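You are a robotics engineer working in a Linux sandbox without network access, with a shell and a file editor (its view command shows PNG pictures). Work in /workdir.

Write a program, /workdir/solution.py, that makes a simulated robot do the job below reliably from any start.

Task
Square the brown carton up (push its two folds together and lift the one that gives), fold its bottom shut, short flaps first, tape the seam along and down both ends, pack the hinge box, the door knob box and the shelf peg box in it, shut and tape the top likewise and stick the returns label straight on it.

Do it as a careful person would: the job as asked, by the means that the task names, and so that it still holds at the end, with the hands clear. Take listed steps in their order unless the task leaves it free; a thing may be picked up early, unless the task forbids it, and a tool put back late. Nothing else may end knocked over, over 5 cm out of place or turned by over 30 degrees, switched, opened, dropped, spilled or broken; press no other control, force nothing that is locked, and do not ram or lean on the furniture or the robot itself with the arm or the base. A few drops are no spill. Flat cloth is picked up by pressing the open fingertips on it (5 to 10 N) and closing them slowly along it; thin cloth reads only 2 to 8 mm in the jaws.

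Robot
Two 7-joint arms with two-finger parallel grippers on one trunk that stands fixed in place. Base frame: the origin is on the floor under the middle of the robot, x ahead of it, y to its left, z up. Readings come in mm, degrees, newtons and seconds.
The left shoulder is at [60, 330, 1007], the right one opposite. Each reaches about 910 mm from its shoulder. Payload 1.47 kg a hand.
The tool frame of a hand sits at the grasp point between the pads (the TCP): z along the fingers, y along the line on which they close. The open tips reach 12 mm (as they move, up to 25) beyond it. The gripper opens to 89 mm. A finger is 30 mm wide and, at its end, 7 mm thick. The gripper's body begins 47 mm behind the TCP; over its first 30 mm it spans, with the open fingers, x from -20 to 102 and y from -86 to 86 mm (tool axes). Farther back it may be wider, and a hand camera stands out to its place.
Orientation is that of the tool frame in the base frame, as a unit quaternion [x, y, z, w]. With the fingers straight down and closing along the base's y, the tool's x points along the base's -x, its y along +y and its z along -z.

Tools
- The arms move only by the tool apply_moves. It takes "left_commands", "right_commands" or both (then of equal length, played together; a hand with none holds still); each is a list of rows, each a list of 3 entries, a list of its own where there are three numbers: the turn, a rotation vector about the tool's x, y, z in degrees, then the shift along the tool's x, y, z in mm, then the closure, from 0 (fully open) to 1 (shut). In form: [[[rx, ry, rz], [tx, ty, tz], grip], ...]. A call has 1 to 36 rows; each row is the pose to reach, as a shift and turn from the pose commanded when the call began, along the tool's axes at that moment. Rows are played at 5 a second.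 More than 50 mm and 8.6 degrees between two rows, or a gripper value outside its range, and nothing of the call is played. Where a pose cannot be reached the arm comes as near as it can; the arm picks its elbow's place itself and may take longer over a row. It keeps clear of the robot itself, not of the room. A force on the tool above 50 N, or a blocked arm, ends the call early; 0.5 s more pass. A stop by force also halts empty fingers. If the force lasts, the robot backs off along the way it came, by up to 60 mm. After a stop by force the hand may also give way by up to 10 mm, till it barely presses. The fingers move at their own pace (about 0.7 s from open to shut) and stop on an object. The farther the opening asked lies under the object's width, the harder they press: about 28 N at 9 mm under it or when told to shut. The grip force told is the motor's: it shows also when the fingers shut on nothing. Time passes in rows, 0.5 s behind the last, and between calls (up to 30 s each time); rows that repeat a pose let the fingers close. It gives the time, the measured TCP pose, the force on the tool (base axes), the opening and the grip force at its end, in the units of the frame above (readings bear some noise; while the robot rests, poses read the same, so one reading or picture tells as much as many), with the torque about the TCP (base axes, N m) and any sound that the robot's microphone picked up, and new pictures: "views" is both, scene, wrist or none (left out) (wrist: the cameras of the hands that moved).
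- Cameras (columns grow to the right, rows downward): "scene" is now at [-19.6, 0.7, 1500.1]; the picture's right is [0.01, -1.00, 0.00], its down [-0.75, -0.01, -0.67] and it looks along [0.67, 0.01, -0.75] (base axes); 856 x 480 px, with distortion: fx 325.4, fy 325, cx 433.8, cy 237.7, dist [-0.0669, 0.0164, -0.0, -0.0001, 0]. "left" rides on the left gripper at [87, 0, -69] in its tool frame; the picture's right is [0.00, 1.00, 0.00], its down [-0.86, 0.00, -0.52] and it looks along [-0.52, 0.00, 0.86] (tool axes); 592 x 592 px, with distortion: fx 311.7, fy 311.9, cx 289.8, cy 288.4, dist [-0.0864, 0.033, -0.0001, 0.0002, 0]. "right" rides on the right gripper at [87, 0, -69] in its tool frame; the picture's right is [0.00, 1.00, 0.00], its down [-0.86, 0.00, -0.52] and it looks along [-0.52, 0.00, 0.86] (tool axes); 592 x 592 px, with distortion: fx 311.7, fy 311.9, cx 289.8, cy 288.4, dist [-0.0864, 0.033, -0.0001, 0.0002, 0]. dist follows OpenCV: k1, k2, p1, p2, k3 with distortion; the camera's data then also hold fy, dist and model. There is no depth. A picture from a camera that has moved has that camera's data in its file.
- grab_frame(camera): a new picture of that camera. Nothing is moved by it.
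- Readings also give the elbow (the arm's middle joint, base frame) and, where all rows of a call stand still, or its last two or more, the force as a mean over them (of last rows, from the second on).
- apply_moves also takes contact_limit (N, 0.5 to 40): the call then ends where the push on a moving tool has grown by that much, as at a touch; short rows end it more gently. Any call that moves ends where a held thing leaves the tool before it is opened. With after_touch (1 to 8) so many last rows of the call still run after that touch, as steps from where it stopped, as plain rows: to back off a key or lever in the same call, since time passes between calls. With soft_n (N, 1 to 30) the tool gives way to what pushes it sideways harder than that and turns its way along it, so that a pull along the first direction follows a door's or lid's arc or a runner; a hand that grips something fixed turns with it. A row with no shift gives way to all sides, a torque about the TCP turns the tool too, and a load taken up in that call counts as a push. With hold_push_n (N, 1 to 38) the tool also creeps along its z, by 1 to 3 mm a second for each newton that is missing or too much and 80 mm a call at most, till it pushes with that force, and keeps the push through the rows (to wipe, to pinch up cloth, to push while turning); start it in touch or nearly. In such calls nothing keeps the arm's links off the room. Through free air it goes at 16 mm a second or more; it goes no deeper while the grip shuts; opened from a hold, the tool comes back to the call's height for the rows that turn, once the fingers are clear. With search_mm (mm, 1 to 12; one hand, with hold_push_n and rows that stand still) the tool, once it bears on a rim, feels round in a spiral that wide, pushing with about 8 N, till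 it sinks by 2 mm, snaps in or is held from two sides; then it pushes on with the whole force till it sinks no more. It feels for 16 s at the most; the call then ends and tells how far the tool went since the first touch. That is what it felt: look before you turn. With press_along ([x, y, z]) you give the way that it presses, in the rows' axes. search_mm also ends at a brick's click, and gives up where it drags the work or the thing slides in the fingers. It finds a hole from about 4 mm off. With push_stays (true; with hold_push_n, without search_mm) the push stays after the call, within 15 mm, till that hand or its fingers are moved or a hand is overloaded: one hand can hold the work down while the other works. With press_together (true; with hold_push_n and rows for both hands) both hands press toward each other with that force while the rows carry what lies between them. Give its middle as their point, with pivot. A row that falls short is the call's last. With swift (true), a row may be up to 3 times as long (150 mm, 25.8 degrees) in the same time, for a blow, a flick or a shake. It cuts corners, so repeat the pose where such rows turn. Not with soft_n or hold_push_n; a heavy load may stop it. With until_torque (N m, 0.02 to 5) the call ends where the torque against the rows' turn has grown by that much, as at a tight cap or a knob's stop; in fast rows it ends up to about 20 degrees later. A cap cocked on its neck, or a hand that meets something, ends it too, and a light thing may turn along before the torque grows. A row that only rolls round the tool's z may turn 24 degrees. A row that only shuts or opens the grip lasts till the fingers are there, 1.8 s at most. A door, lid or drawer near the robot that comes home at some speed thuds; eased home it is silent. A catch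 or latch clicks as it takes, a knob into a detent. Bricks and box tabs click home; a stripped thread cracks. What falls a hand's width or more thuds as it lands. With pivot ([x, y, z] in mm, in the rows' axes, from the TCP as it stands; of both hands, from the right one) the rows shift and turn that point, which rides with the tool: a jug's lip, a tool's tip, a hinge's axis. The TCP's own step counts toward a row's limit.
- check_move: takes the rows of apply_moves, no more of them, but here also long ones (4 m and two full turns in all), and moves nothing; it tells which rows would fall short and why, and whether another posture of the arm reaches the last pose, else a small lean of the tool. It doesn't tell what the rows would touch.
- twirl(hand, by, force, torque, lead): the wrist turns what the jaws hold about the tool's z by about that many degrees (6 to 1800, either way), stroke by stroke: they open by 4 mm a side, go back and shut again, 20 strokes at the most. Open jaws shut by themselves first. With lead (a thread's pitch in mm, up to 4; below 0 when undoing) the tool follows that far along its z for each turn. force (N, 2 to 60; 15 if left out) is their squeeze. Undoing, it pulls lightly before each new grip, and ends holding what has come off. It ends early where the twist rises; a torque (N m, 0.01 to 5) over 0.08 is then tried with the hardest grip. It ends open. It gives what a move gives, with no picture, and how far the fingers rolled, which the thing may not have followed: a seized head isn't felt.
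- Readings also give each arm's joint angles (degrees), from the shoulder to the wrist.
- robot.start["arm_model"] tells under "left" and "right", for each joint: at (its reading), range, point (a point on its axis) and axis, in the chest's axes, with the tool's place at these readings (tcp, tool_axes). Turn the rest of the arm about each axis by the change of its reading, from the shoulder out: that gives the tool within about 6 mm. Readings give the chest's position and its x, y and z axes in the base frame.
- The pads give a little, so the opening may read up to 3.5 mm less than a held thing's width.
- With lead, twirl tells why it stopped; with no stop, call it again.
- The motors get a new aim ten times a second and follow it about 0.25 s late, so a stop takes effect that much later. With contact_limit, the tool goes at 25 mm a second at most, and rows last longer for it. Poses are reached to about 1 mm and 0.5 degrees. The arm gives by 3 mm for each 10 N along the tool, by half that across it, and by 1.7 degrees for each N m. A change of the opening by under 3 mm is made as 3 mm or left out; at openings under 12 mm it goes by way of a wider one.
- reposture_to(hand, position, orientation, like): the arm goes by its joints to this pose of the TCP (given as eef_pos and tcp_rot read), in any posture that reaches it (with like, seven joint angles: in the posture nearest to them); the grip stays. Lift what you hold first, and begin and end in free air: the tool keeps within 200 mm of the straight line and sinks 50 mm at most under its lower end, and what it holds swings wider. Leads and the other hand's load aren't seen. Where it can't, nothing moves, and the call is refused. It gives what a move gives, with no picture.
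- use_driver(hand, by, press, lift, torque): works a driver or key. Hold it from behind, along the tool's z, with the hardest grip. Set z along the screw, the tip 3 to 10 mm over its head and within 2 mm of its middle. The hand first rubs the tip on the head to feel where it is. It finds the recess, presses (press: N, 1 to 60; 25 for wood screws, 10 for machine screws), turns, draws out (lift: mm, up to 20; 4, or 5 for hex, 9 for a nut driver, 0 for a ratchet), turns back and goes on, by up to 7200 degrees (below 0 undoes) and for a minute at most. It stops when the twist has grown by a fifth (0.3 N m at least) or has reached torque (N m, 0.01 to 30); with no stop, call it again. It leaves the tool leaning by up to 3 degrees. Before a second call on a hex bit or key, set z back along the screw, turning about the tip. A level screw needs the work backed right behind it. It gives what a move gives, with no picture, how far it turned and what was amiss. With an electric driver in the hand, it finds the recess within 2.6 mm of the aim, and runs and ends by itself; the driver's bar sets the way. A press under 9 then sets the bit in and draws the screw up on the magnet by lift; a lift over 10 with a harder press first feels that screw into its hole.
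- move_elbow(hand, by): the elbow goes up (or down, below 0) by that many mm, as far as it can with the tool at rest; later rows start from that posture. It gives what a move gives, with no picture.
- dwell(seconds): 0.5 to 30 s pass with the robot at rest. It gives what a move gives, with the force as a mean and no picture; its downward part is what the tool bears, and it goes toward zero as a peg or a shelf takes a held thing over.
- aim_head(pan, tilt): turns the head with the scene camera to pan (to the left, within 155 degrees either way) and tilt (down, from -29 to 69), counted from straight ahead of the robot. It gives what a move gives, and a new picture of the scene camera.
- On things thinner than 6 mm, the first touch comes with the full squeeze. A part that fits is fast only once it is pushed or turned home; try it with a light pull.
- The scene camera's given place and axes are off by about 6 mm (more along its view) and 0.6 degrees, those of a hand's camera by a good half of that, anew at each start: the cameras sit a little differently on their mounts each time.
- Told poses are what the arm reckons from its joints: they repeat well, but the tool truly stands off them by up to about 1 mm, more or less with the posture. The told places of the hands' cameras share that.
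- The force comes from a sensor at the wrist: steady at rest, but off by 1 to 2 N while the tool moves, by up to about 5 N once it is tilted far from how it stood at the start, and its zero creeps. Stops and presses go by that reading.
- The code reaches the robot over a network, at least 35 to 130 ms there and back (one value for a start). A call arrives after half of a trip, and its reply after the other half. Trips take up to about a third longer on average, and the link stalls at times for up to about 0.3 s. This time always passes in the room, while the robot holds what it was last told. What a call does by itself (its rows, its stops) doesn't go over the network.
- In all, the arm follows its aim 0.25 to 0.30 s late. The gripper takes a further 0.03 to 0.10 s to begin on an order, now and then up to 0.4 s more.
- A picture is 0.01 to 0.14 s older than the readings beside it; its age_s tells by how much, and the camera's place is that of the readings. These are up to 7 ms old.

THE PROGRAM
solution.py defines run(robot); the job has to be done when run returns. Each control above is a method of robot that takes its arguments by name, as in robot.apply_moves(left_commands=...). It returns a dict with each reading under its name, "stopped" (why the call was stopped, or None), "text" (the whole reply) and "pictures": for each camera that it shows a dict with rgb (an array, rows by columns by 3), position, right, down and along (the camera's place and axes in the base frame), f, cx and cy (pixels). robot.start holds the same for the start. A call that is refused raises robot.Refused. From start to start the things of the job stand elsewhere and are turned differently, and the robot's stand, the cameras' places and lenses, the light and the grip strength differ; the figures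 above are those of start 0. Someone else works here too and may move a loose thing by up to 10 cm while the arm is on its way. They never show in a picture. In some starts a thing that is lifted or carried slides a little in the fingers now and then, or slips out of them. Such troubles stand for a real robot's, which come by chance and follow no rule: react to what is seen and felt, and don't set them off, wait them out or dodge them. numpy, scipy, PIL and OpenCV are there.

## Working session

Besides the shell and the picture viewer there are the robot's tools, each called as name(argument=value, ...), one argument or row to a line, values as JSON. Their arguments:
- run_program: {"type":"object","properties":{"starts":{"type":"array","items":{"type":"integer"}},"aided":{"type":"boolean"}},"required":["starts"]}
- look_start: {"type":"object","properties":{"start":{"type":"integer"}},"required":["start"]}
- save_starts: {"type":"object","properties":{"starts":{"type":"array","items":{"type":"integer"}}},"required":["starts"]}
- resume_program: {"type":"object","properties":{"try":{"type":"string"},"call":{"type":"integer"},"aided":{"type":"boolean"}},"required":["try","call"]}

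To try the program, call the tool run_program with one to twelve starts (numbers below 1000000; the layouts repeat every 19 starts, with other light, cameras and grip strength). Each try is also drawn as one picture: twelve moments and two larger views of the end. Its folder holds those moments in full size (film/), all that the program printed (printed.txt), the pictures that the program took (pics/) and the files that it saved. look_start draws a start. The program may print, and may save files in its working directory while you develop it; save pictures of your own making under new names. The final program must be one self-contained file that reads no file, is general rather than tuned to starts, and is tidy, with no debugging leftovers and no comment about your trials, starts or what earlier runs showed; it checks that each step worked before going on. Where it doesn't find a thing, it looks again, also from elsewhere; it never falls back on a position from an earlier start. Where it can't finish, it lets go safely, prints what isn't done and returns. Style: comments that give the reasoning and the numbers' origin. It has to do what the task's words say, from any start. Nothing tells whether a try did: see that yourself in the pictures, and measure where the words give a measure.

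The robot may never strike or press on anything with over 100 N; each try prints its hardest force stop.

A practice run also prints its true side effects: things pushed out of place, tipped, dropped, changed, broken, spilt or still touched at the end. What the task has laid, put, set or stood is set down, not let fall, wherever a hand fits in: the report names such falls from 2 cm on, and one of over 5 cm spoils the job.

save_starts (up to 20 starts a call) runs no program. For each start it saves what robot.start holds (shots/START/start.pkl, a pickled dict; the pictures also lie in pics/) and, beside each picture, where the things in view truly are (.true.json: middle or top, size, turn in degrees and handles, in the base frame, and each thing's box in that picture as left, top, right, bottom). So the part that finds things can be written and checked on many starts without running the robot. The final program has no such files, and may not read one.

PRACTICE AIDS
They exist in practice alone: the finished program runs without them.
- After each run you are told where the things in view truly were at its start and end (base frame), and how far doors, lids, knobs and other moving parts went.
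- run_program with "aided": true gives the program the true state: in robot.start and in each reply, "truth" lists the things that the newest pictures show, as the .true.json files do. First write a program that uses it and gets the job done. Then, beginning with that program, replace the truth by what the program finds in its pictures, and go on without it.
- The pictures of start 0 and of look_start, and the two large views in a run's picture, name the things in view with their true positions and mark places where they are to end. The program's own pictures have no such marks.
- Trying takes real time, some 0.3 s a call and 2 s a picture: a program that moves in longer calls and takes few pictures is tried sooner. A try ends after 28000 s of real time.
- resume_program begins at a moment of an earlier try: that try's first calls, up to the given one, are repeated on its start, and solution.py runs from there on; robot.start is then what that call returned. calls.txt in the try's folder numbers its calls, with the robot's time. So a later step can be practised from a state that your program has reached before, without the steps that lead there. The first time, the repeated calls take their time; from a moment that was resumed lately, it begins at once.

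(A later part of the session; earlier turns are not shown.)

```bash
cd /workdir; sed -n 1,420p src/07_job.py
```

```text
# ---------------------------------------------------------------- the job

SHUT = 95, 95, 90, 90       # the four flaps' folds
CARD = 1.5, 6               # what the jaws read on one flap


class Job:
    """The steps. Each starts from what it sees, so that it can be tried again, and checks its end."""

    def __init__(self, robot):
        self.robot, self.body = robot, Body(robot)
        self.mounts = {camera: np.zeros(6) for camera in (*HANDS, 'scene')}
        self.views, self.seen = [], None
        self.bench = self.gun = self.label = self.carton = None
        self.gun_home = self.gun_rest = None
        self.boxes, self.sites = {}, {}

    @property
    def rim(self):
        """The height of the standing carton's upper hinges."""
        return self.carton.corners()[0][:, 2].max()

    # ------------------------------------------------------------ looking

    def look(self, *cameras):
        return [View(self.robot.grab_frame(camera=camera)['pictures'][camera], self.mounts[camera])
                for camera in cameras]

    def stand_back(self, target, *hands):
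        """Takes the hands to their porches, open and pointing at a place, as their cameras then do."""
        self.body.travel({hand: [(PORCH[hand], frame(target - PORCH[hand], self.body.aim[hand][1][:, 0])
                                  @ turn(Y, 5), 0)] for hand in hands})

    def carton_views(self):
        """The carton from three sides; the pictures hold until it is handled."""
        if self.carton is not self.seen:
            self.stand_back(at_height(self.carton.place, BENCH + 90), *HANDS)
            self.views = self.look(LEFT, RIGHT, 'scene')
        return self.views

    def from_above(self, place, height):
        """A picture straight down, which shows a standing flap against the bench."""
        pose = camera_pose(at_height(place, height), place, self.body.outward(RIGHT, place))
        self.body.travel({RIGHT: [(*pose, 0)]})
        return self.look(RIGHT)

    def see_carton(self, *rivals, views=None):
        """Fits the carton as expected or in a rival shape; if none fits well, all round about too."""
        views = self.views = views or self.carton_views()
        shapes = [self.carton, *rivals]
        found = best_fit([shape.moved(*shape.state) for shape in shapes], views, 24)
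        if found.match < 0.45:
            found = best_fit([found] + [
                shape.moved(*(shape.place + 70 * heading(way))[:2], shape.yaw + twist)
                for shape in shapes for way in range(0, 360, 60) for twist in (-15, 15)], views, 40)
        require(found.match > 0.2, 'the carton is not seen')
        self.carton = self.seen = found
        return found

    def expect(self, *flaps):
        """Notes the folds that a move should have given the standing carton's flaps."""
        self.carton = self.carton.moved(*self.carton.state[:4], *flaps)

    def fixtures(self):
        return self.gun.put(GUN) + self.label.put(FEEDER)

    def locate(self, thing, views, taken):
        """Someone may have moved it meanwhile, so it is also searched for."""
        return best_fit([thing.moved(*thing.state), search(thing, views, self.bench, taken)], views, 10)

    def find_again(self, thing, views, taken=()):
        found = self.locate(thing, views, taken)
        require(found.match > 0.3, 'a thing is not seen where it lay, nor near by')
        return found

    def overviews(self):
        """Gives ever more pictures of the whole bench, from above and from the head."""
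        views = []
        for ahead, aside in ((530, 0), (600, 110), (470, -80)):
            ways = {hand: [] for hand in HANDS}
            for hand, way in ways.items():
                for roll in (0, 50, -50):
                    place = vec(ahead, -115 + SIDE[hand] * (265 + aside), 1190) + 60 * heading(roll)
                    way.append((*camera_pose(place, place - UP + 0.1 * heading(roll), heading(roll)), 0))
            self.body.travel(ways)
            for poses in zip(*ways.values()):
                self.body.move({hand: [pose] for hand, pose in zip(HANDS, poses)})
                views += self.look(*HANDS)
            self.stand_back(vec(620, -150, BENCH), *HANDS)
            views += self.look('scene')
            yield views

    def locate_gun(self, views):
        """After a fall it may lie on any side. Its handle alone looks alike on all of them."""
        gun = self.locate(tape_gun().moved(*self.gun.state[:3]), views, [])
        if gun.match > 0.6:
            return gun
        bar = Thing(lambda: [HANDLE + HANDLE_HEIGHT * UP], ['red'], (0, 0, 0), (15, 15, 8))
        handle = search(bar, views, self.bench, [])
        fallen = best_fit([fallen_gun(handle, twist, roll)
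                           for twist in (0, 180) for roll in (0, 90, 180, 270)], views)
        return fallen if abs(fallen.state[3]) > 45 and fallen.match > gun.match else gun

    def take_stock(self):
        """Finds the loose things anew, after trouble that may have scattered them."""
        for views in self.overviews():
            gun, *boxes = things = [self.locate_gun(views)] + [
                self.locate(box, views, self.fixtures()) for box in self.boxes.values()]
            if gun.match > 0.3:
                self.gun = gun
            self.boxes.update({name: box for name, box in zip(self.boxes, boxes) if box.match > 0.25})
            if min(thing.match for thing in things) > 0.35:
                break

    def survey(self):
        """Finds everything from above, and fits the cameras' mounts by what they all see."""
        self.robot.aim_head(pan=-12, tilt=50)
        mounts = [(self.mounts[hand], vec(2.5, 2.5, 2.5, 0.25, 0.25, 0.25)) for hand in HANDS]
        mounts.append((self.mounts['scene'], vec(4, 4, 7, 0.5, 0.5, 0.5)))
        for views in self.overviews():
            self.bench, taken, things = bench_top(views), [], []
            for thing in (tape_gun(), flat_carton(), label_sheet(FEEDER_TOP), *map(small_box, BOXES)):
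                things.append(search(thing, views, self.bench, taken))
                taken += things[-1].corners() if taken else things[-1].put(GUN)
            fit(things, views, 12, mounts)
            if min(thing.match for thing in things) > 0.4:
                break
        require(min(thing.match for thing in things) > 0.3, 'not all things are seen')
        self.gun, flat, self.label, *boxes = things
        self.boxes = dict(zip(BOXES, boxes))
        self.label.state[2] = wrap(self.label.yaw, 180)     # its free end is towards the robot

        def slots(guess):       # the dark slots between the flaps of the upper two walls
            points = [guess.at(-s, t, BENCH + 10)
                      for s in range(29, 46, 2) for t in (-110, -90, -70, 70, 90, 110)]
            return sum(view.shows('dark', points).sum() for view in views)

        self.carton = max(flat, flat.moved(*flat.place[:2], wrap(flat.yaw + 180)), key=slots)
        self.choose_sites()

    def choose_sites(self):
        """The wishes suit the arms best: folds to the left and right, seam towards the left arm."""
        def choose(site, wish, yaws, more=()):
            return site.choose(wish, yaws, self.fixtures() + list(more), self.bench, self.body.arms)

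        before_label = self.label.put([patch((-210, -100), (-55, 55))])     # the hand that takes it
        self.sites = {'squaring': choose(squaring_site(), self.carton.state, range(-100, -49, 6)),
                      'shearing': choose(shearing_site(), (605, -170, -80), range(-90, -59, 10)),
                      'taping': choose(taping_site(), (605, -170, -35), range(-55, -34, 4), before_label),
                      'packing': choose(packing_site(), (590, -130, 0), (0,))}

    # ------------------------------------------------------------ moves that several steps share

    def come_down(self, ways, height):
        """Brings the hands over their ways' starts and gently down to them."""
        self.body.travel({hand: [shifted(way[0], height * UP), *way] for hand, way in ways.items()})
        touched = self.body.move({hand: way[:1] for hand, way in ways.items()}, step=15, contact_limit=5)
        require(not touched, 'the fingers met something on their way down')

    def rise(self, height, *hands):
        """Up, and a little towards the shoulders, since the reach shortens with the height."""
        self.body.shift({hand: height * (UP - 0.15 * self.body.outward(hand, self.body.aim[hand][0]))
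                         for hand in hands}, step=30)

    def holds(self, widths, *hands):
        return all(widths[0] < self.body.width(hand) < widths[1] for hand in hands)

    def pinch(self, ways):
        """Takes upright flaps from above, at the starts of the ways."""
        self.come_down({hand: [(*way[0][:2], closure(40)), *way] for hand, way in ways.items()}, 55)
        self.body.grip(0, *ways)
        require(self.holds(CARD, *ways), 'the fingers missed a flap')

    def unpinch(self, *hands):
        self.body.grip(30, *hands)
        self.rise(70, *hands)

    def drag(self, hand, thing, goal, over, newtons):
        """Slides a thing to a goal under the fingertips, which start from a pose over it."""
        body = self.body
        self.come_down({hand: riding(over, thing, goal)}, 100)
        body.press(hand, newtons, body.force(hand))
        body.go(hand, *riding(body.aim[hand], thing, goal), step=10, swing=3)
        self.rise(100, hand)

    def let_go(self):
        """After trouble: sets a box down, frees the fingers, rises and puts the gun back."""
        body, self.seen = self.body, None
        body.settle(*HANDS)
        if LEFT in body.load:
            body.shift({LEFT: (BENCH - body.aim[LEFT][0][2]) * UP}, step=5, contact_limit=2)
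            del body.load[LEFT]
        for hand in HANDS:
            if hand not in body.load:
                body.grip(min(FULL_OPENING, body.width(hand) + 16), hand)
            self.rise(np.clip(1030 + 100 * (hand in body.load) - body.aim[hand][0][2], 0, 200), hand)
        if RIGHT in body.load:
            self.stand_back(at_height(self.carton.place, BENCH + 90), LEFT)
            self.return_gun()

    # ------------------------------------------------------------ the small boxes

    def hindrances(self, name):
        others = [part for other, box in self.boxes.items() if other != name for part in box.corners()]
        return others + self.fixtures() + self.carton.corners()

    def roomiest(self, name, poses):
        """The first of the poses that leaves the left hand 8 of room, else the best one."""
        poses = map(self.body.arms[LEFT].within_reach, poses)
        return max(poses, key=lambda pose: min(8, hand_room(pose, self.hindrances(name))))

    def grasp_for(self, name, side):
        return self.roomiest(name, [box_grasp(self.boxes[name], name, side, along)
                                    for along in (0, -7, 7, -14, 14)])

    def free_place(self, name, twists, needed=()):
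        box = self.boxes[name]
        return parking_site().choose(box.state, box.yaw + vec(*twists), [*self.hindrances(name), *needed],
                                     self.bench, self.body.arms)

    def slide_free(self, name, site):
        """By its top, off the middle if that lies under the label's free end."""
        box, (_, length, width, height) = self.boxes[name], BOXES[name]
        sides = [turn(UP, roll) @ self.body.outward(LEFT, box.place)
                 for roll in (0, -40, 40, -80, 80, -120, 120)]
        spots = [box.at(s * length, t * width, BENCH + height + 20)
                 for s in (0, -0.35, 0.35) for t in (0, -0.4, 0.4)]
        over = self.roomiest(name, [fingertips(spot, leaning(side, 6, side), 16 * (spot is spots[0]))
                                    for spot in spots for side in sides])
        self.drag(LEFT, box, site, over, 4)
        self.boxes[name] = box.moved(*site.state)

    def reach_for_box(self, name, onward):
        """Brings the fingers down beside a box, such that the arm can follow onward(grasp).
        Gives the grasp, or None if the box had to be slid free first or has moved meanwhile."""
        body, box = self.body, self.boxes[name]
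        grasps = [grasp for grasp in (self.grasp_for(name, box.along), self.grasp_for(name, -box.along))
                  if pitch_of(grasp[1]) > 3 and abs(body.roll(LEFT, grasp)) < 150]
        roomy = [grasp for grasp in grasps if hand_room(grasp, self.hindrances(name)) >= 0]
        way = body.easiest(LEFT, [[shifted(grasp, 170 * UP), grasp, shifted(grasp, 210 * UP), *onward(grasp)]
                                  for grasp in roomy or grasps])
        body.travel({LEFT: way})
        for height in (55, 0, None):
            self.boxes[name] = self.find_again(self.boxes[name], self.look(LEFT), self.fixtures())
            grasp = self.grasp_for(name, way[0][1][:, 0])
            if height is None or not is_at(self.boxes[name], box, 20, 12):
                break
            site = box if roomy else self.free_place(name, [0])
            if not is_at(site, box, 15, 12):
                self.slide_free(name, site)
                return None
            body.go(LEFT, shifted(grasp, max(height, 22) * UP), step=25)
            body.go(LEFT, shifted(grasp, height * UP), step=15, contact_limit=4)
        if norm(body.pose(LEFT)[0] - grasp[0]) < 8:
            return grasp
        self.rise(np.clip(900 - body.aim[LEFT][0][2], 0, 150), LEFT)
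        return None

    def take_box(self, name, onward):
        """Lifts a box. Gives a function for the tool's pose that has it stand at a place."""
        body = self.body
        grasp = next(filter(None, (self.reach_for_box(name, onward) for _ in range(4))), None)
        require(grasp, 'the fingers found no way down beside it')
        for width in BOXES[name][2:]:       # after a fall it may lie on its side
            body.grip(width - 6, LEFT)      # light enough for a card box
            if self.holds((width - 4, width + 3), LEFT):
                body.load[LEFT] = body.width(LEFT)
                break
        require(LEFT in body.load, 'it is not between the fingers')
        place, R = body.pose(LEFT)
        side, pitch = unit(np.cross(UP, R[:, 1])), pitch_of(R)
        foot = leaning(side, pitch, side).T @ (at_height(self.boxes[name].place, BENCH) - place) * (1, 0, 1)
        away = unit(self.boxes[name].place - self.label.place)       # from under the label's free end
        body.go(LEFT, shifted(grasp[:2], 10 * UP), shifted(grasp[:2], 30 * UP + 15 * away), step=10)
        self.rise(180, LEFT)

        def setting(place, side, tilt=0):
            R = turn(side, tilt) @ leaning(side, pitch, side)
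            return place - R @ foot, R

        return setting

    def set_box_down(self, pose):
        """From 22 over its place, more than it can have slid in the fingers, down to a touch."""
        body = self.body
        body.go(LEFT, shifted(pose, 22 * UP), step=20)
        touched = body.go(LEFT, shifted(pose, -12 * UP), step=3, contact_limit=1.5)
        require(touched, 'it came to rest on nothing')
        body.grip(body.load.pop(LEFT) + 8, LEFT)
        body.shift({LEFT: -35 * body.aim[LEFT][1][:, 2]}, step=10)

    def clear_the_way(self):
        """Moves aside the boxes that lie where the carton and the hands need room."""
        needed = [part for site in self.sites.values() for part in site.corners()]
        for name in BOXES:
            if least(room_round(needed + self.carton.corners()), self.boxes[name].corners())[0] > 12:
                continue
            box, site = self.boxes[name], self.free_place(name, (0, -30, 30, -60, 60, 90), needed)
            setting = self.take_box(name, lambda grasp: riding(shifted(grasp, 160 * UP), box, site))
            pose = setting(at_height(site.place, BENCH), site.along * np.sign(
                site.along @ turn(UP, site.yaw - box.yaw) @ self.body.aim[LEFT][1][:, 0]))
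            self.body.go(LEFT, shifted(pose, 160 * UP))
            self.set_box_down(pose)
            self.rise(110, LEFT)
            self.boxes[name] = self.find_again(box.moved(*site.state), self.look(LEFT), self.fixtures())
            require(is_at(self.boxes[name], site, 25, 181), f'the {name} is not where it was put')

    def pack(self, name, along, floor):
        """Lays a box across the carton; the hand tilts so that its body stays over the middle."""
        def over():
            return carton.at(0, 12, 960), leaning(-carton.across, 15, -carton.across)

        def way_over(start):    # half way the hand is half turned, the way round that the wrist allows
            half = turn(UP, (body.roll(LEFT, over()) - body.roll(LEFT, start)) / 2)
            return [(at_height((start[0] + over()[0]) / 2, 965), half @ start[1]), over()]

        body, carton = self.body, self.carton
        if least(room_round(carton.corners()[:1]), self.boxes[name].corners())[0] < -20:
            del self.boxes[name]    # it has slipped from the fingers into the carton
            return
        self.stand_back(at_height(carton.place, BENCH + 90), RIGHT)
        setting = self.take_box(name, lambda grasp: [*way_over(grasp), shifted(over(), -180 * UP)])
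        body.go(LEFT, *way_over(body.aim[LEFT]), step=30)
        carton = self.see_carton(views=self.look(RIGHT, 'scene'))
        pose = setting(carton.at(along, 6, floor), -carton.across, 9 * np.sign(along))
        body.go(LEFT, over(), (at_height(pose[0], 850), pose[1]), step=20)
        self.set_box_down(pose)
        body.go(LEFT, over())
        packed = carton.moved(*carton.at(along, 6, 0)[:2], carton.yaw + 90)
        face = [packed.at(s, t, floor + BOXES[name][3]) for s in range(-30, 31, 6) for t in range(-18, 19, 6)]
        require(self.look(LEFT)[0].shows(BOXES[name][0], face).mean() > 0.1, 'it is not seen in the carton')
        del self.boxes[name]

    # ------------------------------------------------------------ making up the carton

    def drag_flat(self, site):
        """Slides the flat carton under the open fingertips, by a sixth of a turn at most."""
        flat = self.carton
        goal = flat.moved(*site.place[:2], flat.yaw + np.clip(wrap(site.yaw - flat.yaw), -60, 60))
        R = frame(-UP, flat.across * np.sign(flat.across[0]))
        self.drag(RIGHT, flat, goal, fingertips(flat.at(30, 0, BENCH + 22), R, FULL_OPENING), 8)
        self.carton = goal

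    def see_opening(self):
        """How far the lying carton has opened; once squeezed, it may stay anywhere on the way."""
        carton = self.carton
        if len(carton.state) == 3:
            self.see_carton()
            return 0
        return self.see_carton(*[lying_tube(carton.at(along, 0, 0), carton.yaw, skew)
                                 for along, skew in ((-40, 3), (0, 3), (45, 40), (90, 40))]).state[3]

    def push_tube_back(self, site):
        """Pushes the upper right corner; the tube slides before its creases give."""
        tube, skew = self.carton, self.carton.state[3]
        lag = (tube.place - site.at(-35, 0, 0)) @ tube.along
        if lag > 45:
            corner = tube.at(LONG / 2 + SHORT * cos(skew), 0, BENCH + SHORT * sin(skew) - 5)
            way = [fingertips(corner + along * tube.along, leaning(-tube.along, 8, tube.across))
                   for along in (28, -lag, 30 - lag)]
            self.come_down({RIGHT: way}, 70)
            self.body.go(RIGHT, *way, step=8, contact_limit=10)
            self.rise(120, RIGHT)
            self.carton = lying_tube(tube.at(-lag, 0, 0), tube.yaw, skew)

    def square_up(self):
        body, site = self.body, self.sites['squaring']
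        for _ in range(5):
            skew, flat = self.see_opening(), self.carton
            if skew > 22:
                self.push_tube_back(site)
                return
            if skew:        # it has been squeezed, and has fallen back all but flat
                flat = self.carton = flat_carton().moved(*flat.at(SHORT / 2, 0, 0)[:2], flat.yaw)
            if skew > 6 or is_at(flat, site, 18, 8):
                break
            self.drag_flat(site)
        tips = {hand: flat.at(-SIDE[hand] * (FLAT_HALF + 19), 0, BENCH + 17) for hand in HANDS}
        ways = squaring_ways(flat, *[at_height(tips[hand], BENCH + 4) for hand in HANDS])
        self.come_down({hand: [fingertips(tips[hand], way[0][1]), *way] for hand, way in ways.items()}, 90)
        # The left tips stand on the bench. The right ones stay 5 over it, where they meet the
        # upper wall's whole edge, and push the carton against the left ones.
        for hand, lift in ((LEFT, 0.5), (RIGHT, 5)):
            body.shift({hand: -24 * UP}, step=1.5, contact_limit=2)
            require(abs(body.tip(hand)[2] - BENCH) < 4.5, 'the fingertips did not reach the bench')
            body.shift({hand: lift * UP})
        unloaded = body.force(RIGHT)

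        def push():
            return (body.force(RIGHT) - unloaded) @ flat.along

        body.shift({LEFT: 13 * flat.along}, step=3)
        require(body.shift({RIGHT: -35 * flat.along}, step=3, contact_limit=3), 'no fold was felt')
        tips = body.tip(LEFT), body.tip(RIGHT)
        self.carton = lying_tube(flat.at(-35, 0, 0), flat.yaw, 40)      # as it will spring back
        body.shift({hand: 15 * SIDE[hand] * flat.along for hand in HANDS}, step=3)
        require(push() > 8, 'the fingers slipped off the fold')
        ways = squaring_ways(flat, *tips, min(1, 15 / push()))
        body.move({hand: way[:4] for hand, way in ways.items()}, step=3)
        require(push() > 1.5, 'the fingers slipped off the fold')
        body.move({hand: way[4:] for hand, way in ways.items()}, step=6, swing=4)
        body.move({hand: way[:-6:-1] for hand, way in ways.items()}, step=10, swing=5, contact_limit=12)
        body.shift({LEFT: -8 * flat.along, RIGHT: 30 * flat.along}, step=6)
        body.shift({LEFT: -20 * flat.along + 60 * UP, RIGHT: 20 * flat.along + 10 * UP}, step=15)
        self.rise(130, *HANDS)
        require(self.see_opening() > 22, 'the carton has not opened')
        self.push_tube_back(site)

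    def stand_up(self):
        """Lifts the upper wall's near flap, so that the carton comes to stand on its far flaps."""
        body, site, skew = self.body, self.sites['shearing'], self.carton.state[3]
        middle = site.at(0, 77, 0) - 77 * heading(site.yaw + skew)
        standing = standing_carton(BOTTOM_RIM, middle, site.yaw, skew)
        tube = self.see_carton(standing)
        if len(tube.state) > 4:
            return
        skew = tube.state[3]
        height = SHORT * sin(skew) + 4
```

```bash
cd /workdir; sed -n 420,830p src/07_job.py
```

```text
        height = SHORT * sin(skew) + 4
        # slantwise from the left, and from above, which keeps the wrist off the bench
        level = frame(tube.across * cos(39) + tube.along * sin(39), tube.along)
        start = tube.at(SHORT * cos(skew) - 80, -121, BENCH + height), turn(tube.along, -22) @ level
        way = []
        for angle in range(10, 91, 5):      # 248 from the pinch to the far flaps' edges
            place = start[0] + (site.at(-80, 77, 0) - start[0]) * angle / 90
            z = BENCH + 248 * sin(angle) + height * cos(angle) + 15 * sin(angle) ** 0.5
            way.append((at_height(place, z), turn(UP, wrap(site.yaw - tube.yaw) * angle / 90)
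                        @ turn(tube.along, -max(angle, 22)) @ level))
        before = (*shifted(start, -60 * start[1][:, 2]), closure(36))
        self.come_down({LEFT: [before, start, *way]}, 100)
        require(not body.go(LEFT, start, step=15, contact_limit=4), "the fingers met the flap's edge")
        body.go(LEFT, (*shifted(start, 16 * UP), 1), step=5)
        body.grip(0, LEFT)
        require(self.holds(CARD, LEFT), 'the fingers missed the flap')
        body.go(LEFT, *way, step=20)
        require(self.holds(CARD, LEFT), 'the flap slipped out')
        body.shift({LEFT: -24 * UP}, step=3, contact_limit=2)
        self.unpinch(LEFT)
        self.carton = standing
        require(len(self.see_carton(tube).state) > 4, 'the carton does not stand')

    def shear(self):
        """Leans the walls over the other way by as much as they spring back, till they stay square."""
        body, carton = self.body, self.see_carton()
        skew = carton.state[3]
        far = at_height(carton.place + 77 * heading(carton.yaw + skew), BENCH + 228)

        def near(angle):
            return fingertips(far - 154 * heading(carton.yaw + angle) + 55 * carton.along,
                              leaning(-carton.along, 30, -carton.along))

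        hold = fingertips(far - 64 * carton.along, leaning(carton.along, 39, carton.along))
        if abs(skew - 90) > 5:
            beyond = 154 if skew < 90 else 45
            way = [near(angle) for angle in np.r_[np.linspace(skew, beyond, 20), np.linspace(beyond, 90, 10)]]
            self.pinch({LEFT: [hold], RIGHT: way})
            body.go(RIGHT, *way, step=15)
            self.unpinch(*HANDS)
            self.carton = standing_carton(self.rim, far - 77 * carton.across, carton.yaw)
            skew = self.see_carton().state[3]
        require(abs(skew - 91) < 9, 'the carton is not square')

    def bring_to_taping(self):
        """Slides it by its short flaps, turned short by the 6 degrees that folding turns it on."""
        carton, site = self.see_carton(), self.sites['taping']
        goal = carton.moved(*site.place[:2], site.yaw - 5)
        ways = {}
        for hand in HANDS:      # the fingers lean away from the shoulder, which lengthens the reach
            place = carton.at(-SIDE[hand] * 112, 0, self.rim + 45)
            lean = 20 * self.body.outward(hand, place) @ carton.across
            ways[hand] = riding(fingertips(place, leaning(carton.across, lean, -SIDE[hand] * carton.across)),
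                                carton, goal)
        self.pinch(ways)
        self.body.move(ways, step=20, swing=5)
        self.unpinch(*HANDS)
        self.carton = goal
        require(is_at(self.see_carton(), goal, 25, 10), 'the carton has not come along')

    def fold_short_flaps(self):
        body, carton = self.body, self.see_carton()
        ways = {hand: short_flap_way(carton, self.rim, hand) for hand in HANDS}
        self.come_down(ways, 45)
        body.move(ways, step=15)
        body.shift({hand: 8 * SIDE[hand] * carton.along for hand in HANDS})
        body.shift({hand: 80 * UP + 20 * SIDE[hand] * carton.along for hand in HANDS}, step=15)
        self.rise(110, *HANDS)
        self.expect(95, 95)
        views = self.carton_views() + self.from_above(carton.place, self.rim + 300)
        carton = self.see_carton(views=views)
        for end in (-112, 112):     # from above, a flap that still stood would hide the bench beyond it
            blade = [carton.at(end, t, self.rim + z) for t in range(-50, 51, 10) for z in (45, 55, 65)]
            if views[-1].shows('card', blade).mean() > 0.75:
                self.expect(0, 0)
                raise Trouble('a short flap still stands')

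    # ------------------------------------------------------------ taping

    def roll_gun_back(self):
        """Twists a fallen gun by its handle beyond the point where it tips on to its next side."""
        body = self.body
        for _ in range(3):
            if len(self.gun.state) == 3:
                return
            gun, handle = self.gun, self.gun.corners()[0].mean(0)
            # the lift keeps the lower finger's knuckle off the bench
            twist, lift = {1: (-55, 22), 2: (-78, 42), 3: (55, 22)}[round(gun.state[3] / 90)]
            grasp = gun.at(12, 0, max(handle[2] + 4, BENCH + 32)), turn(UP, gun.yaw) @ GUN_GRIP[1]
            way = [shifted(swung(grasp, handle, gun.along, twist * share), lift * share * UP)
                   for share in np.linspace(0, 1, 6)]
            self.come_down({RIGHT: [(*grasp, closure(60)), *way]}, 120)
            body.grip(0, RIGHT)
            require(self.holds((17, 36), RIGHT), 'the fingers missed the handle')
            body.go(RIGHT, *way, step=8, swing=4)
            body.grip(46, RIGHT)
            body.shift({RIGHT: -50 * way[-1][1][:, 2]}, step=10)
            self.rise(200, RIGHT)
            self.take_stock()
        require(len(self.gun.state) == 3, 'the gun does not lie on its plate')

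    def take_gun(self):
        """Gives the tool's pose in the gun's frame."""
        body = self.body

        def grasp():
            axes = turn(UP, self.gun.yaw)
            return self.gun.at(0, 0, HANDLE_HEIGHT) + axes @ GUN_GRIP[0], axes @ GUN_GRIP[1], closure(53)

        body.travel({RIGHT: [shifted(grasp(), 170 * UP), grasp(), shifted(grasp(), 250 * UP)]})
        for _ in range(7):
            self.gun = self.find_again(self.gun, self.look(RIGHT))
            off = body.aim[RIGHT][0] - grasp()[0]
            if norm(off[:2]) > 12:
                body.go(RIGHT, shifted(body.aim[RIGHT], (150 - off[2]) * UP), shifted(grasp(), 150 * UP))
            elif off[2] > 70:
                body.go(RIGHT, shifted(grasp(), 55 * UP), step=25)
            else:
                break
        body.go(RIGHT, shifted(grasp(), 22 * UP), shifted(grasp(), -8 * UP), step=3, contact_limit=2)
        require(norm(body.pose(RIGHT)[0] - grasp()[0]) < 7, 'the palm did not meet the handle')
        body.grip(0, RIGHT)
        require(self.holds((18, 25), RIGHT), 'the handle is not between the fingers')
        body.load[RIGHT] = body.width(RIGHT)
        self.gun_home = self.gun_home or self.gun       # also after a fall it goes back to its place
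        self.gun_rest = riding(body.pose(RIGHT), self.gun, self.gun_home)[-1]
        place = turn(UP, -self.gun.yaw) @ (body.pose(RIGHT)[0] - self.gun.at(0, 0, HANDLE_HEIGHT))
        return place * (1, 0, 1), GUN_GRIP[1]

    def return_gun(self):
        body, rest = self.body, self.gun_rest
        body.travel({RIGHT: [shifted(rest, 200 * UP), rest]})
        body.go(RIGHT, shifted(rest, 40 * UP), step=25)
        body.go(RIGHT, shifted(rest, -6 * UP), step=3, contact_limit=3)
        del body.load[RIGHT]
        self.gun, self.gun_home = self.gun_home, None
        body.grip(53, RIGHT)
        body.shift({RIGHT: 170 * UP}, step=30)

    def shut_and_tape(self):
        self.roll_gun_back()
        if min(self.carton.state[6:]) > 68 and not self.tape_fault():
            if self.gun_home:       # the gun has slipped on its way back
                self.take_gun()
                self.rise(200, RIGHT)
                self.return_gun()
            return
        body, carton, top = self.body, self.see_carton(), self.rim + 2
        ways = long_flap_ways(carton, self.rim)
        self.come_down(ways, 60 - min(0, *carton.state[6:]) * 0.6)
        unloaded = body.force(LEFT)
        require(not body.move(ways, step=15, contact_limit=20), 'the long flaps do not give')
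        body.shift({RIGHT: 100 * UP - 60 * carton.across})
        body.press(LEFT, 12, unloaded)
        self.carton = carton.moved(*carton.place[:2], carton.yaw + 4, carton.state[3], *SHUT)
        self.stand_back(at_height(carton.place, top - 40), RIGHT)
        views = self.look(RIGHT, 'scene') + self.from_above(carton.at(130, -30, 0), top + 290)
        carton = self.see_carton(views=views)
        require(min(carton.state[6:]) > 75, 'the long flaps are not down')

        grip = self.take_gun()
        body.press(LEFT, 12, unloaded)      # a touch of one hand takes the push out of both
        body.shift({RIGHT: 50 * UP}, step=8)
        body.shift({RIGHT: 200 * UP}, step=25)

        def track(*points):
            return with_gun(grip, carton, top, points)

        def roll(way, inward, newtons):
            """The tape sticks only where the roller presses, so it feels for each face, and goes
            on from where it has found it. Gives how far off the way that is."""
            body.press(RIGHT, newtons, weight, inward)
            felt = body.aim[RIGHT][0] - way[0][0]
            body.go(RIGHT, *[shifted(pose, felt) for pose in way], step=5)
            return felt

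        def leave_face(normal, newtons, onward):
            """Goes on while a face still pushes back; a roller that turned too early would jam."""
            for _ in range(6):
                if (body.force(RIGHT) - weight) @ normal > newtons:
                    body.shift({RIGHT: onward}, step=5)

        # The roller is 20 thick, and the grip lets it give by 17 under the push on a wall.
        down = track((190, 90, 30), (150, 20, 15), (140, -LEG, 8), (133, -LEG, 8))
        far_end = track((116, -LEG, 8), (116, -2, 8), (116, 9, 15))
        first_stretch = track((100, 3, 15), (85, 3, 20), (45, 3, 25))
        seam = track((0, 4, 30), (-50, 4, 40), (-100, 4, 45), (-122, 4, 48), (-130, 4, 50), (-138, -1, 51),
                     (-142, -6, 52), (-142, -16, 52))
        near_end = track((-122, -16, 52), (-122, -LEG, 52))
        tear_off = track((-150, -LEG, 52), (-200, -40, 52), (-235, 0, 52), (-235, 80, 45))
        body.travel({RIGHT: down + far_end + seam + tear_off})
        body.go(RIGHT, *down, step=15, swing=4)
        weight = body.force(RIGHT)
        roll(far_end, -carton.along, 7.5)       # a new strip takes from about 4 N on
        leave_face(carton.along, 2.5, 3 * UP)
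        body.shift({RIGHT: -9 * carton.along}, step=3)      # else the push would roll it off the edge
        felt = roll(first_stretch, -UP, 10)
        # The tape now holds the flaps; the left hand makes way, and holds the carton against the roller.
        body.shift({LEFT: 70 * UP - 10 * carton.along + 20 * carton.across})
        R = frame(0.3 * carton.along - carton.across - 1.1 * UP, carton.along)
        self.come_down({LEFT: [fingertips(carton.at(-30, 58, top + 18), R)]}, 50)
        body.press(LEFT, 11, body.force(LEFT))
        body.go(RIGHT, *[shifted(pose, felt) for pose in seam], step=6)
        leave_face(UP, 6, -10 * carton.along)
        weight = body.force(RIGHT)
        roll(near_end, carton.along, 6)
        body.go(RIGHT, *tear_off, step=10)
        body.shift({LEFT: 60 * UP - 25 * carton.along})
        self.stand_back(at_height(carton.place, top - 40), LEFT)
        self.return_gun()
        self.seen = None
        fault = self.tape_fault()
        require(not fault, fault)

    def tape_fault(self):
        """Says what is amiss with the tape, if anything."""
        carton, top = self.see_carton(), self.rim + 2
        if min(carton.state[6:]) < 68:      # loose, they spring back to about 53
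            return 'the flaps have sprung open'
        # from beyond the far end the camera, which is tilted towards the fingers, sees that wall
        pose = fingertips(carton.at(165, 0, top + 35), leaning(carton.along, 12, carton.along), FULL_OPENING)
        self.body.travel({RIGHT: [shifted(pose, 60 * UP), pose]})
        self.body.go(RIGHT, pose)
        views = self.views + self.look(RIGHT)
        self.rise(70, RIGHT)
        strips = {'along the seam': (UP, [carton.at(s, 0, top) for s in range(-100, 101, 10)])}
        for end, side in (('near', -1), ('far', 1)):
            strips[f'down the {end} end'] = side * carton.along, [
                carton.at(side * 114, 0, top - z) for z in range(12, 37, 4)]

        def contrast(view, strip):      # 0.2 in the shade and 1 in the light, if it covers both flaps
            return np.min([np.mean([view.warmth(strip + side * t * carton.across)
                                    - view.warmth(strip + side * (t + 38) * carton.across)
                                    for t in (7, 10, 13)], axis=0) for side in (-1, 1)], axis=0)

        for where, (normal, strip) in strips.items():
            seen = [contrast(view, strip) > 0.08 for view in views
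                    if unit(view.camera()[0] - strip[0]) @ normal > 0.2]
            if np.any(seen, axis=0).mean() < 0.85:
                return f'no tape is seen {where}'
        return None

    # ------------------------------------------------------------ the other way up

    def is_turned_over(self):
        """Its outline is the same either way up; the tape's leg on the near wall tells which."""
        carton = self.see_carton(self.carton.moved(*self.sites['packing'].state))
        high, low = self.views[-1].warmth([carton.at(-114, 0, z) for z in (BOTTOM_RIM - 25, BENCH + 25)])
        rim, flaps = (TOP_RIM, (0, 0, 0, 0)) if low > high else (BOTTOM_RIM, SHUT)
        self.carton = self.seen = standing_carton(rim, carton.place, carton.yaw, carton.state[3], flaps)
        return low > high

    def turn_over(self):
        """Between the hands' open fingertips it is turned along x, lifted and rolled end over end."""
        if self.is_turned_over():
            return
        body, carton, site = self.body, self.carton, self.sites['packing']
        middle = at_height(carton.place, BENCH + 112)       # just over the lower flaps' hinges
        aloft = at_height(site.place, BENCH + 212)

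        def turning(hand, yaw, gap=0):      # one fingertip, 51 from the middle, pushes it round
            shift = SIDE[hand] * (51 * (X - heading(yaw)) + (79 + gap) * heading(yaw + 90))
            return on_wall(middle + shift, hand, 45, half=0)

        ways = {hand: [turning(hand, carton.yaw, 25),
                       *[turning(hand, yaw) for yaw in np.linspace(carton.yaw, 0, 8)],
                       on_wall(middle, hand, 45), on_wall(middle + 100 * UP, hand, 45),
                       *[on_wall(aloft, hand, raised) for raised in np.linspace(45, 0, 9)],
                       *[on_wall(aloft, hand, 0, turn(Y, roll) @ UP) for roll in range(6, 181, 6)],
                       *[on_wall(aloft, hand, raised, -UP) for raised in np.linspace(-5, -65, 11)],
                       on_wall(aloft - 125 * UP, hand, -65, -UP)] for hand in HANDS}
        self.come_down(ways, 130)
        body.move({hand: way[1:10] for hand, way in ways.items()}, step=6)
        body.move({hand: way[10:] for hand, way in ways.items()}, step=25)
        body.shift({hand: -22 * UP for hand in HANDS}, step=4)
        body.shift({hand: 20 * SIDE[hand] * Y for hand in HANDS}, step=7)
        self.rise(170, *HANDS)
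        self.seen = None
        require(self.is_turned_over(), 'the carton has not turned over')

    def spread_long_flaps(self):
        """Bent out by 102 they stay at about 45, which leaves the gripper room. The light carton
        would follow the finger, so the other hand holds it back from inside, as low as it can."""
        for hand, other in (HANDS, HANDS[::-1]):
            carton = self.see_carton()
            folds, out = dict(zip(HANDS, carton.state[6:])), SIDE[hand] * carton.across
            if folds[hand] < -35:
                continue
            hinge = carton.at(0, 0, self.rim + 2) + 77 * out
            way = [pushing(hinge + 55 * (UP * cos(fold) - out * sin(fold)),
                           -out * cos(fold) - UP * sin(fold), leaning(-out, 20, out))
                   for fold in np.r_[np.linspace(folds[hand] + 16, -102, 14), np.linspace(-90, -20, 7)]]
            height = -12 if folds[other] < -35 else 18      # on the wall, or low on its upright flap
            stop = pushing(hinge - 152 * out + height * UP, out, leaning(out, 6, -out))
            ways = {hand: way, other: [shifted(stop, 14 * out)] + [stop] * (len(way) - 1)}
            self.come_down(ways, 95)
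            self.body.move(ways, step=15)
            self.body.shift({other: 10 * out})
            self.rise(120, *HANDS)
            self.expect(*carton.state[4:6], *{**folds, hand: -45}.values())
            self.see_carton(carton)
        require(max(self.carton.state[6:]) < -25, 'the flaps have not stayed apart')

    # ------------------------------------------------------------ the label

    def stick_label(self):
        """Takes it by its free end, sets its far end down and lays it back along the seam."""
        body, carton, top = self.body, self.see_carton(), self.rim + 2

        def over(along, height, side, opening=0):
            R = label_grip(carton.along, 45, side)
            return fingertips(carton.at(along, -34, top + height), R, opening)

        def grasp(side):
            return fingertips(self.label.at(-43, 0, FEEDER_TOP), label_grip(self.label.along, 25, side), 30)

        def laying(side):       # 97 from the fingertips to the far end, which stays where it first touches
            return ([over(0, height, side) for height in (150, 95, 78)]
                    + [over(57 - 97 * cos(slope), 97 * sin(slope), side) for slope in (40, 25, 12)])

        way = body.easiest(LEFT, [[shifted(grasp(side), -60 * self.label.along + 150 * UP), grasp(side),
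                                   shifted(grasp(side), 180 * UP), *laying(side), over(-110, 80, side)]
                                  for side in (1, -1)])
        side = np.sign(way[0][1][:, 0] @ self.label.across)
        body.travel({LEFT: way})
        label = self.find_again(self.label, self.look(LEFT, 'scene'))
        require(is_at(label, self.label, 120, 181), 'the label is no longer on its feeder')
        self.label = label.moved(*label.place[:2], wrap(label.yaw, 180))
        pose, ahead = grasp(side), self.label.along
        body.go(LEFT, shifted(pose, -60 * ahead + 15 * UP), step=25)
        touched = body.go(LEFT, shifted(pose, -25 * ahead), pose, step=8, contact_limit=4)
        require(not touched, 'the fingers met the feeder')
        body.grip(0, LEFT)
        require(self.holds((0.1, 4), LEFT), 'the label is not between the fingers')
        body.go(LEFT, *[shifted(pose[:2], along * ahead + height * UP)      # peels it off its liner
                        for along, height in ((0, 10), (8, 30), (25, 60), (30, 100), (0, 180))], step=10)
        body.go(LEFT, laying(side)[0], step=25)
        body.go(LEFT, *laying(side)[1:], step=6)
        body.go(LEFT, over(-40, 14, side, 14), step=3)
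        body.grip(14, LEFT)
        body.go(LEFT, over(-70, 15, side, 14), step=3)
        body.go(LEFT, over(-110, 80, side, 14), step=10)
        self.seen = None
        self.see_label()

    def see_label(self):
        carton = self.see_carton()
        label = label_sheet(self.rim + 2).moved(*carton.at(0, -34, 0)[:2], carton.yaw)
        label = self.find_again(label, self.views, self.fixtures())
        require(is_at(label, carton, 60, 181), 'the label is not on the carton')
        return label

    def press_label(self):
        body, label, carton, top = self.body, self.see_label(), self.carton, self.rim + 2
        along = label.along * np.sign(label.along @ carton.along)
        dabs = [fingertips(at_height(label.place, top + 14) + s * along, leaning(along, 8, along), 40)
                for s in (42, 14, -14, -42)]
        self.come_down({RIGHT: dabs}, 80)
        for dab in dabs:
            body.go(RIGHT, dab)
            body.shift({RIGHT: -24 * UP}, step=3, contact_limit=5)
            body.go(RIGHT, dab)
        self.rise(80, RIGHT)
        self.seen = None
        require(abs(wrap(self.see_label().yaw - self.carton.yaw, 180)) < 6, 'the label lies askew')

    def steps(self):
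        def closing(end):
            return [(f'turning the carton to shut its {end}', self.bring_to_taping),
                    (f"folding the {end}'s short flaps", self.fold_short_flaps),
                    (f'shutting and taping the {end}', self.shut_and_tape)]

        # Two boxes lie side by side on the short flaps, 9 over the bench; the third lies on them.
        return [('finding the things', self.survey),
                ('clearing room for the carton', self.clear_the_way),
                ('squaring the carton up', self.square_up),
                ('standing it up', self.stand_up),
                ('setting its walls square', self.shear),
                *closing('bottom'),
                ('turning it over', self.turn_over),
                ('spreading its flaps', self.spread_long_flaps),
                ('packing the hinge box', lambda: self.pack('hinge box', -29, BENCH + 9)),
                ('packing the door knob box', lambda: self.pack('door knob box', 36, BENCH + 9)),
                ('packing the shelf peg box', lambda: self.pack('shelf peg box', 0, BENCH + 45)),
                *closing('top'),
                ('sticking the label on', self.stick_label),
                ('pressing the label down', self.press_label)]


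def attempt(robot, text, action):
    try:
        action()
        return True
    except (Trouble, robot.Refused) as trouble:
        print(f'Trouble in {text}: {trouble}')
        return False


def run(robot):
    job = Job(robot)
    steps = job.steps()
    for index, (text, step) in enumerate(steps):
        for _ in range(8):
            if attempt(robot, text, step):
                break
            if any(attempt(robot, 'letting go', job.let_go) for _ in range(3)) and job.sites:
                attempt(robot, 'looking round', job.take_stock)
        else:
            print('Not done:', '; '.join(text for text, _ in steps[index:]))
            return
    print('The carton is packed, taped and labelled.')
```

```bash
cd /workdir; cat dev/mk3.sh; cat dev/x_edge.py; cat dev/T.sh; cat dev/L; ls dev; ls runs/075_start17 | head -40
```

```text
#!/bin/bash
# mk3.sh [run callno] [LAST=n] [extra.py] : whole program with overlay, optionally resuming
cd /workdir; python3 - "$@" <<'P'
import sys,glob,pickle,base64,re
s=''.join(open(f).read() for f in sorted(glob.glob('src/0*.py')))+open('dev/ov.py').read()+open('dev/ov2.py').read()
a=sys.argv[1:]; rest=[x for x in a if '=' in x or x.endswith('.py')]; a=[x for x in a if x not in rest]
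if a:
    d=sorted(glob.glob(f'runs/{a[0]}*'))[0]; n=int(d.split('start')[1].split('_')[0])
    s+='from numpy import array\nMODEL='+repr(pickle.load(open(f'shots/{n%19}/start.pkl','rb'))['arm_model'])+'\n'
    s+='RESUME='+repr(base64.b64encode(open(f'{d}/state_{a[1]}.pkl','rb').read()))+'\n'; print(d)
for x in rest: s+=(open('dev/'+x).read() if x.endswith('.py') else x+'\n')
open('solution.py','w').write(s); compile(s,'s','exec')
P
ON = [0]
_tg3 = Job.take_gun
def _tg4(j):
    g = _tg3(j); ON[:] = [j, g]; j.robot.T = {}; j.robot.keep = False; j.look(RIGHT); t = j.robot.T['red tape gun']; print(t)
    axes = turn(UP, t['yaw']); ON.append(axes.T @ (vec(*t['centre']) - vec(*t['handles'][0]))); print(ON[2], g[0]); return g
Job.take_gun = _tg4
_pl = Body.play
def _pl2(b, rows, **o):
    r = _pl(b, rows, **o)
    if ON[0] and RIGHT in rows and RIGHT in b.load:
        j, grip = ON[:2]; c = j.carton; A = np.column_stack([c.along, c.across, UP]); O = c.at(0, 0, j.rim + 2)
        def roller(p, R): return A.T @ (p + R @ grip[1].T @ (ROLLER - grip[0]) - O)
        aim, act = roller(*b.aim[RIGHT][:2]), roller(*b.pose(RIGHT))
        if abs(aim[0]) < 150 and aim[2] < 50 and abs(aim[1]) < 30:
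            j.robot.T = {}; j.look(RIGHT, 'scene'); T = j.robot.T; g = T.get('red tape gun')
            s = f'#{b.robot.n} aim {aim[::2]} act {act} F {(A.T @ b.force(RIGHT))} w {b.width(RIGHT)} L {(A.T @ b.force(LEFT))[::2]}'
            if g:
                p, R = b.pose(RIGHT); G = R @ grip[1].T; s += f" gun {G.T @ (vec(*g['handles'][0]) - p) + grip[0]} {G.T @ (vec(*g['centre']) - vec(*g['handles'][0])) - ON[2]}"
            for k in ('right wall', 'left wall', 'back bottom flap', 'front bottom flap'):
                t = T.get('brown carton ' + k)
                if t: s += f" {k[0]} {(A.T @ (vec(*t['centre']) - O))[::2]}" + (f"{t['now']:.0f}" if 'flap' in k else '')
            print(s)
    return r
Body.play = _pl2
T () 
{ 
    awk -v a=$2 -v b=$3 '{n=substr($1,2)+0; if(n>=a&&n<=b)print}' runs/$1/trace.txt | sed 's/  */ /g;s/\[ /[/g;s/ app / /;s/ w=0.0//g' | cut -c1-170
}
#!/bin/bash
# L [n newest runs] [grep -v pattern]
cd /workdir; for d in $(ls -d runs/* | tail -${1:-1}); do echo "== $d"; grep -vE "${2:-hops}" $d/log.txt | sed 's/  */ /g;s/\[ /[/g' | cut -c1-${3:-200}; done
L
M
T.sh
e1.py
e10.py
e11.py
e12.py
e13.py
e14.py
e15.py
e16.py
e17.py
e18.py
e19.py
e2.py
e20.py
e21.py
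e22.py
e23.py
e24.py
e25.py
e26.py
e27.py
e28.py
e29.py
e3.py
e30.py
e31.py
e32.py
e33.py
e34.py
e35.py
e4.py
e5.py
e6.py
e7.py
e8.py
e9.py
ed.py
flip0.py
gripview.py
gun0.py
kin.py
km.py
lay.py
lay0.pkl
lay1.pkl
lay10.pkl
lay11.pkl
lay12.pkl
lay13.pkl
lay14.pkl
lay15.pkl
lay16.pkl
lay17.pkl
lay18.pkl
lay2.pkl
lay3.pkl
lay4.pkl
lay5.pkl
lay6.pkl
lay7.pkl
lay8.pkl
lay9.pkl
lib0.py
mk.sh
mk2.sh
mk3.sh
mock.py
mont.py
o2.py
off.py
ov.py
ov2.py
rect.py
s1.py
t1.py
t2.py
x_edge.py
x_gun.py
x_sq.py
x_tp.py
0113_left.pkl
0113_left.png
0114_right.pkl
0114_right.png
0115_fit.pkl
0115_scene.pkl
0115_scene.png
0132_right.pkl
0132_right.png
0133_scene.pkl
0133_scene.png
0136_fit.pkl
0136_right.pkl
0136_right.png
0139_right.pkl
0139_right.png
0141_right.pkl
0141_right.png
0144_right.pkl
0144_right.png
0262_fit.pkl
calls.txt
film
film.png
log.txt
pics
printed.txt
solution.py
state_110.pkl
trace.txt
```

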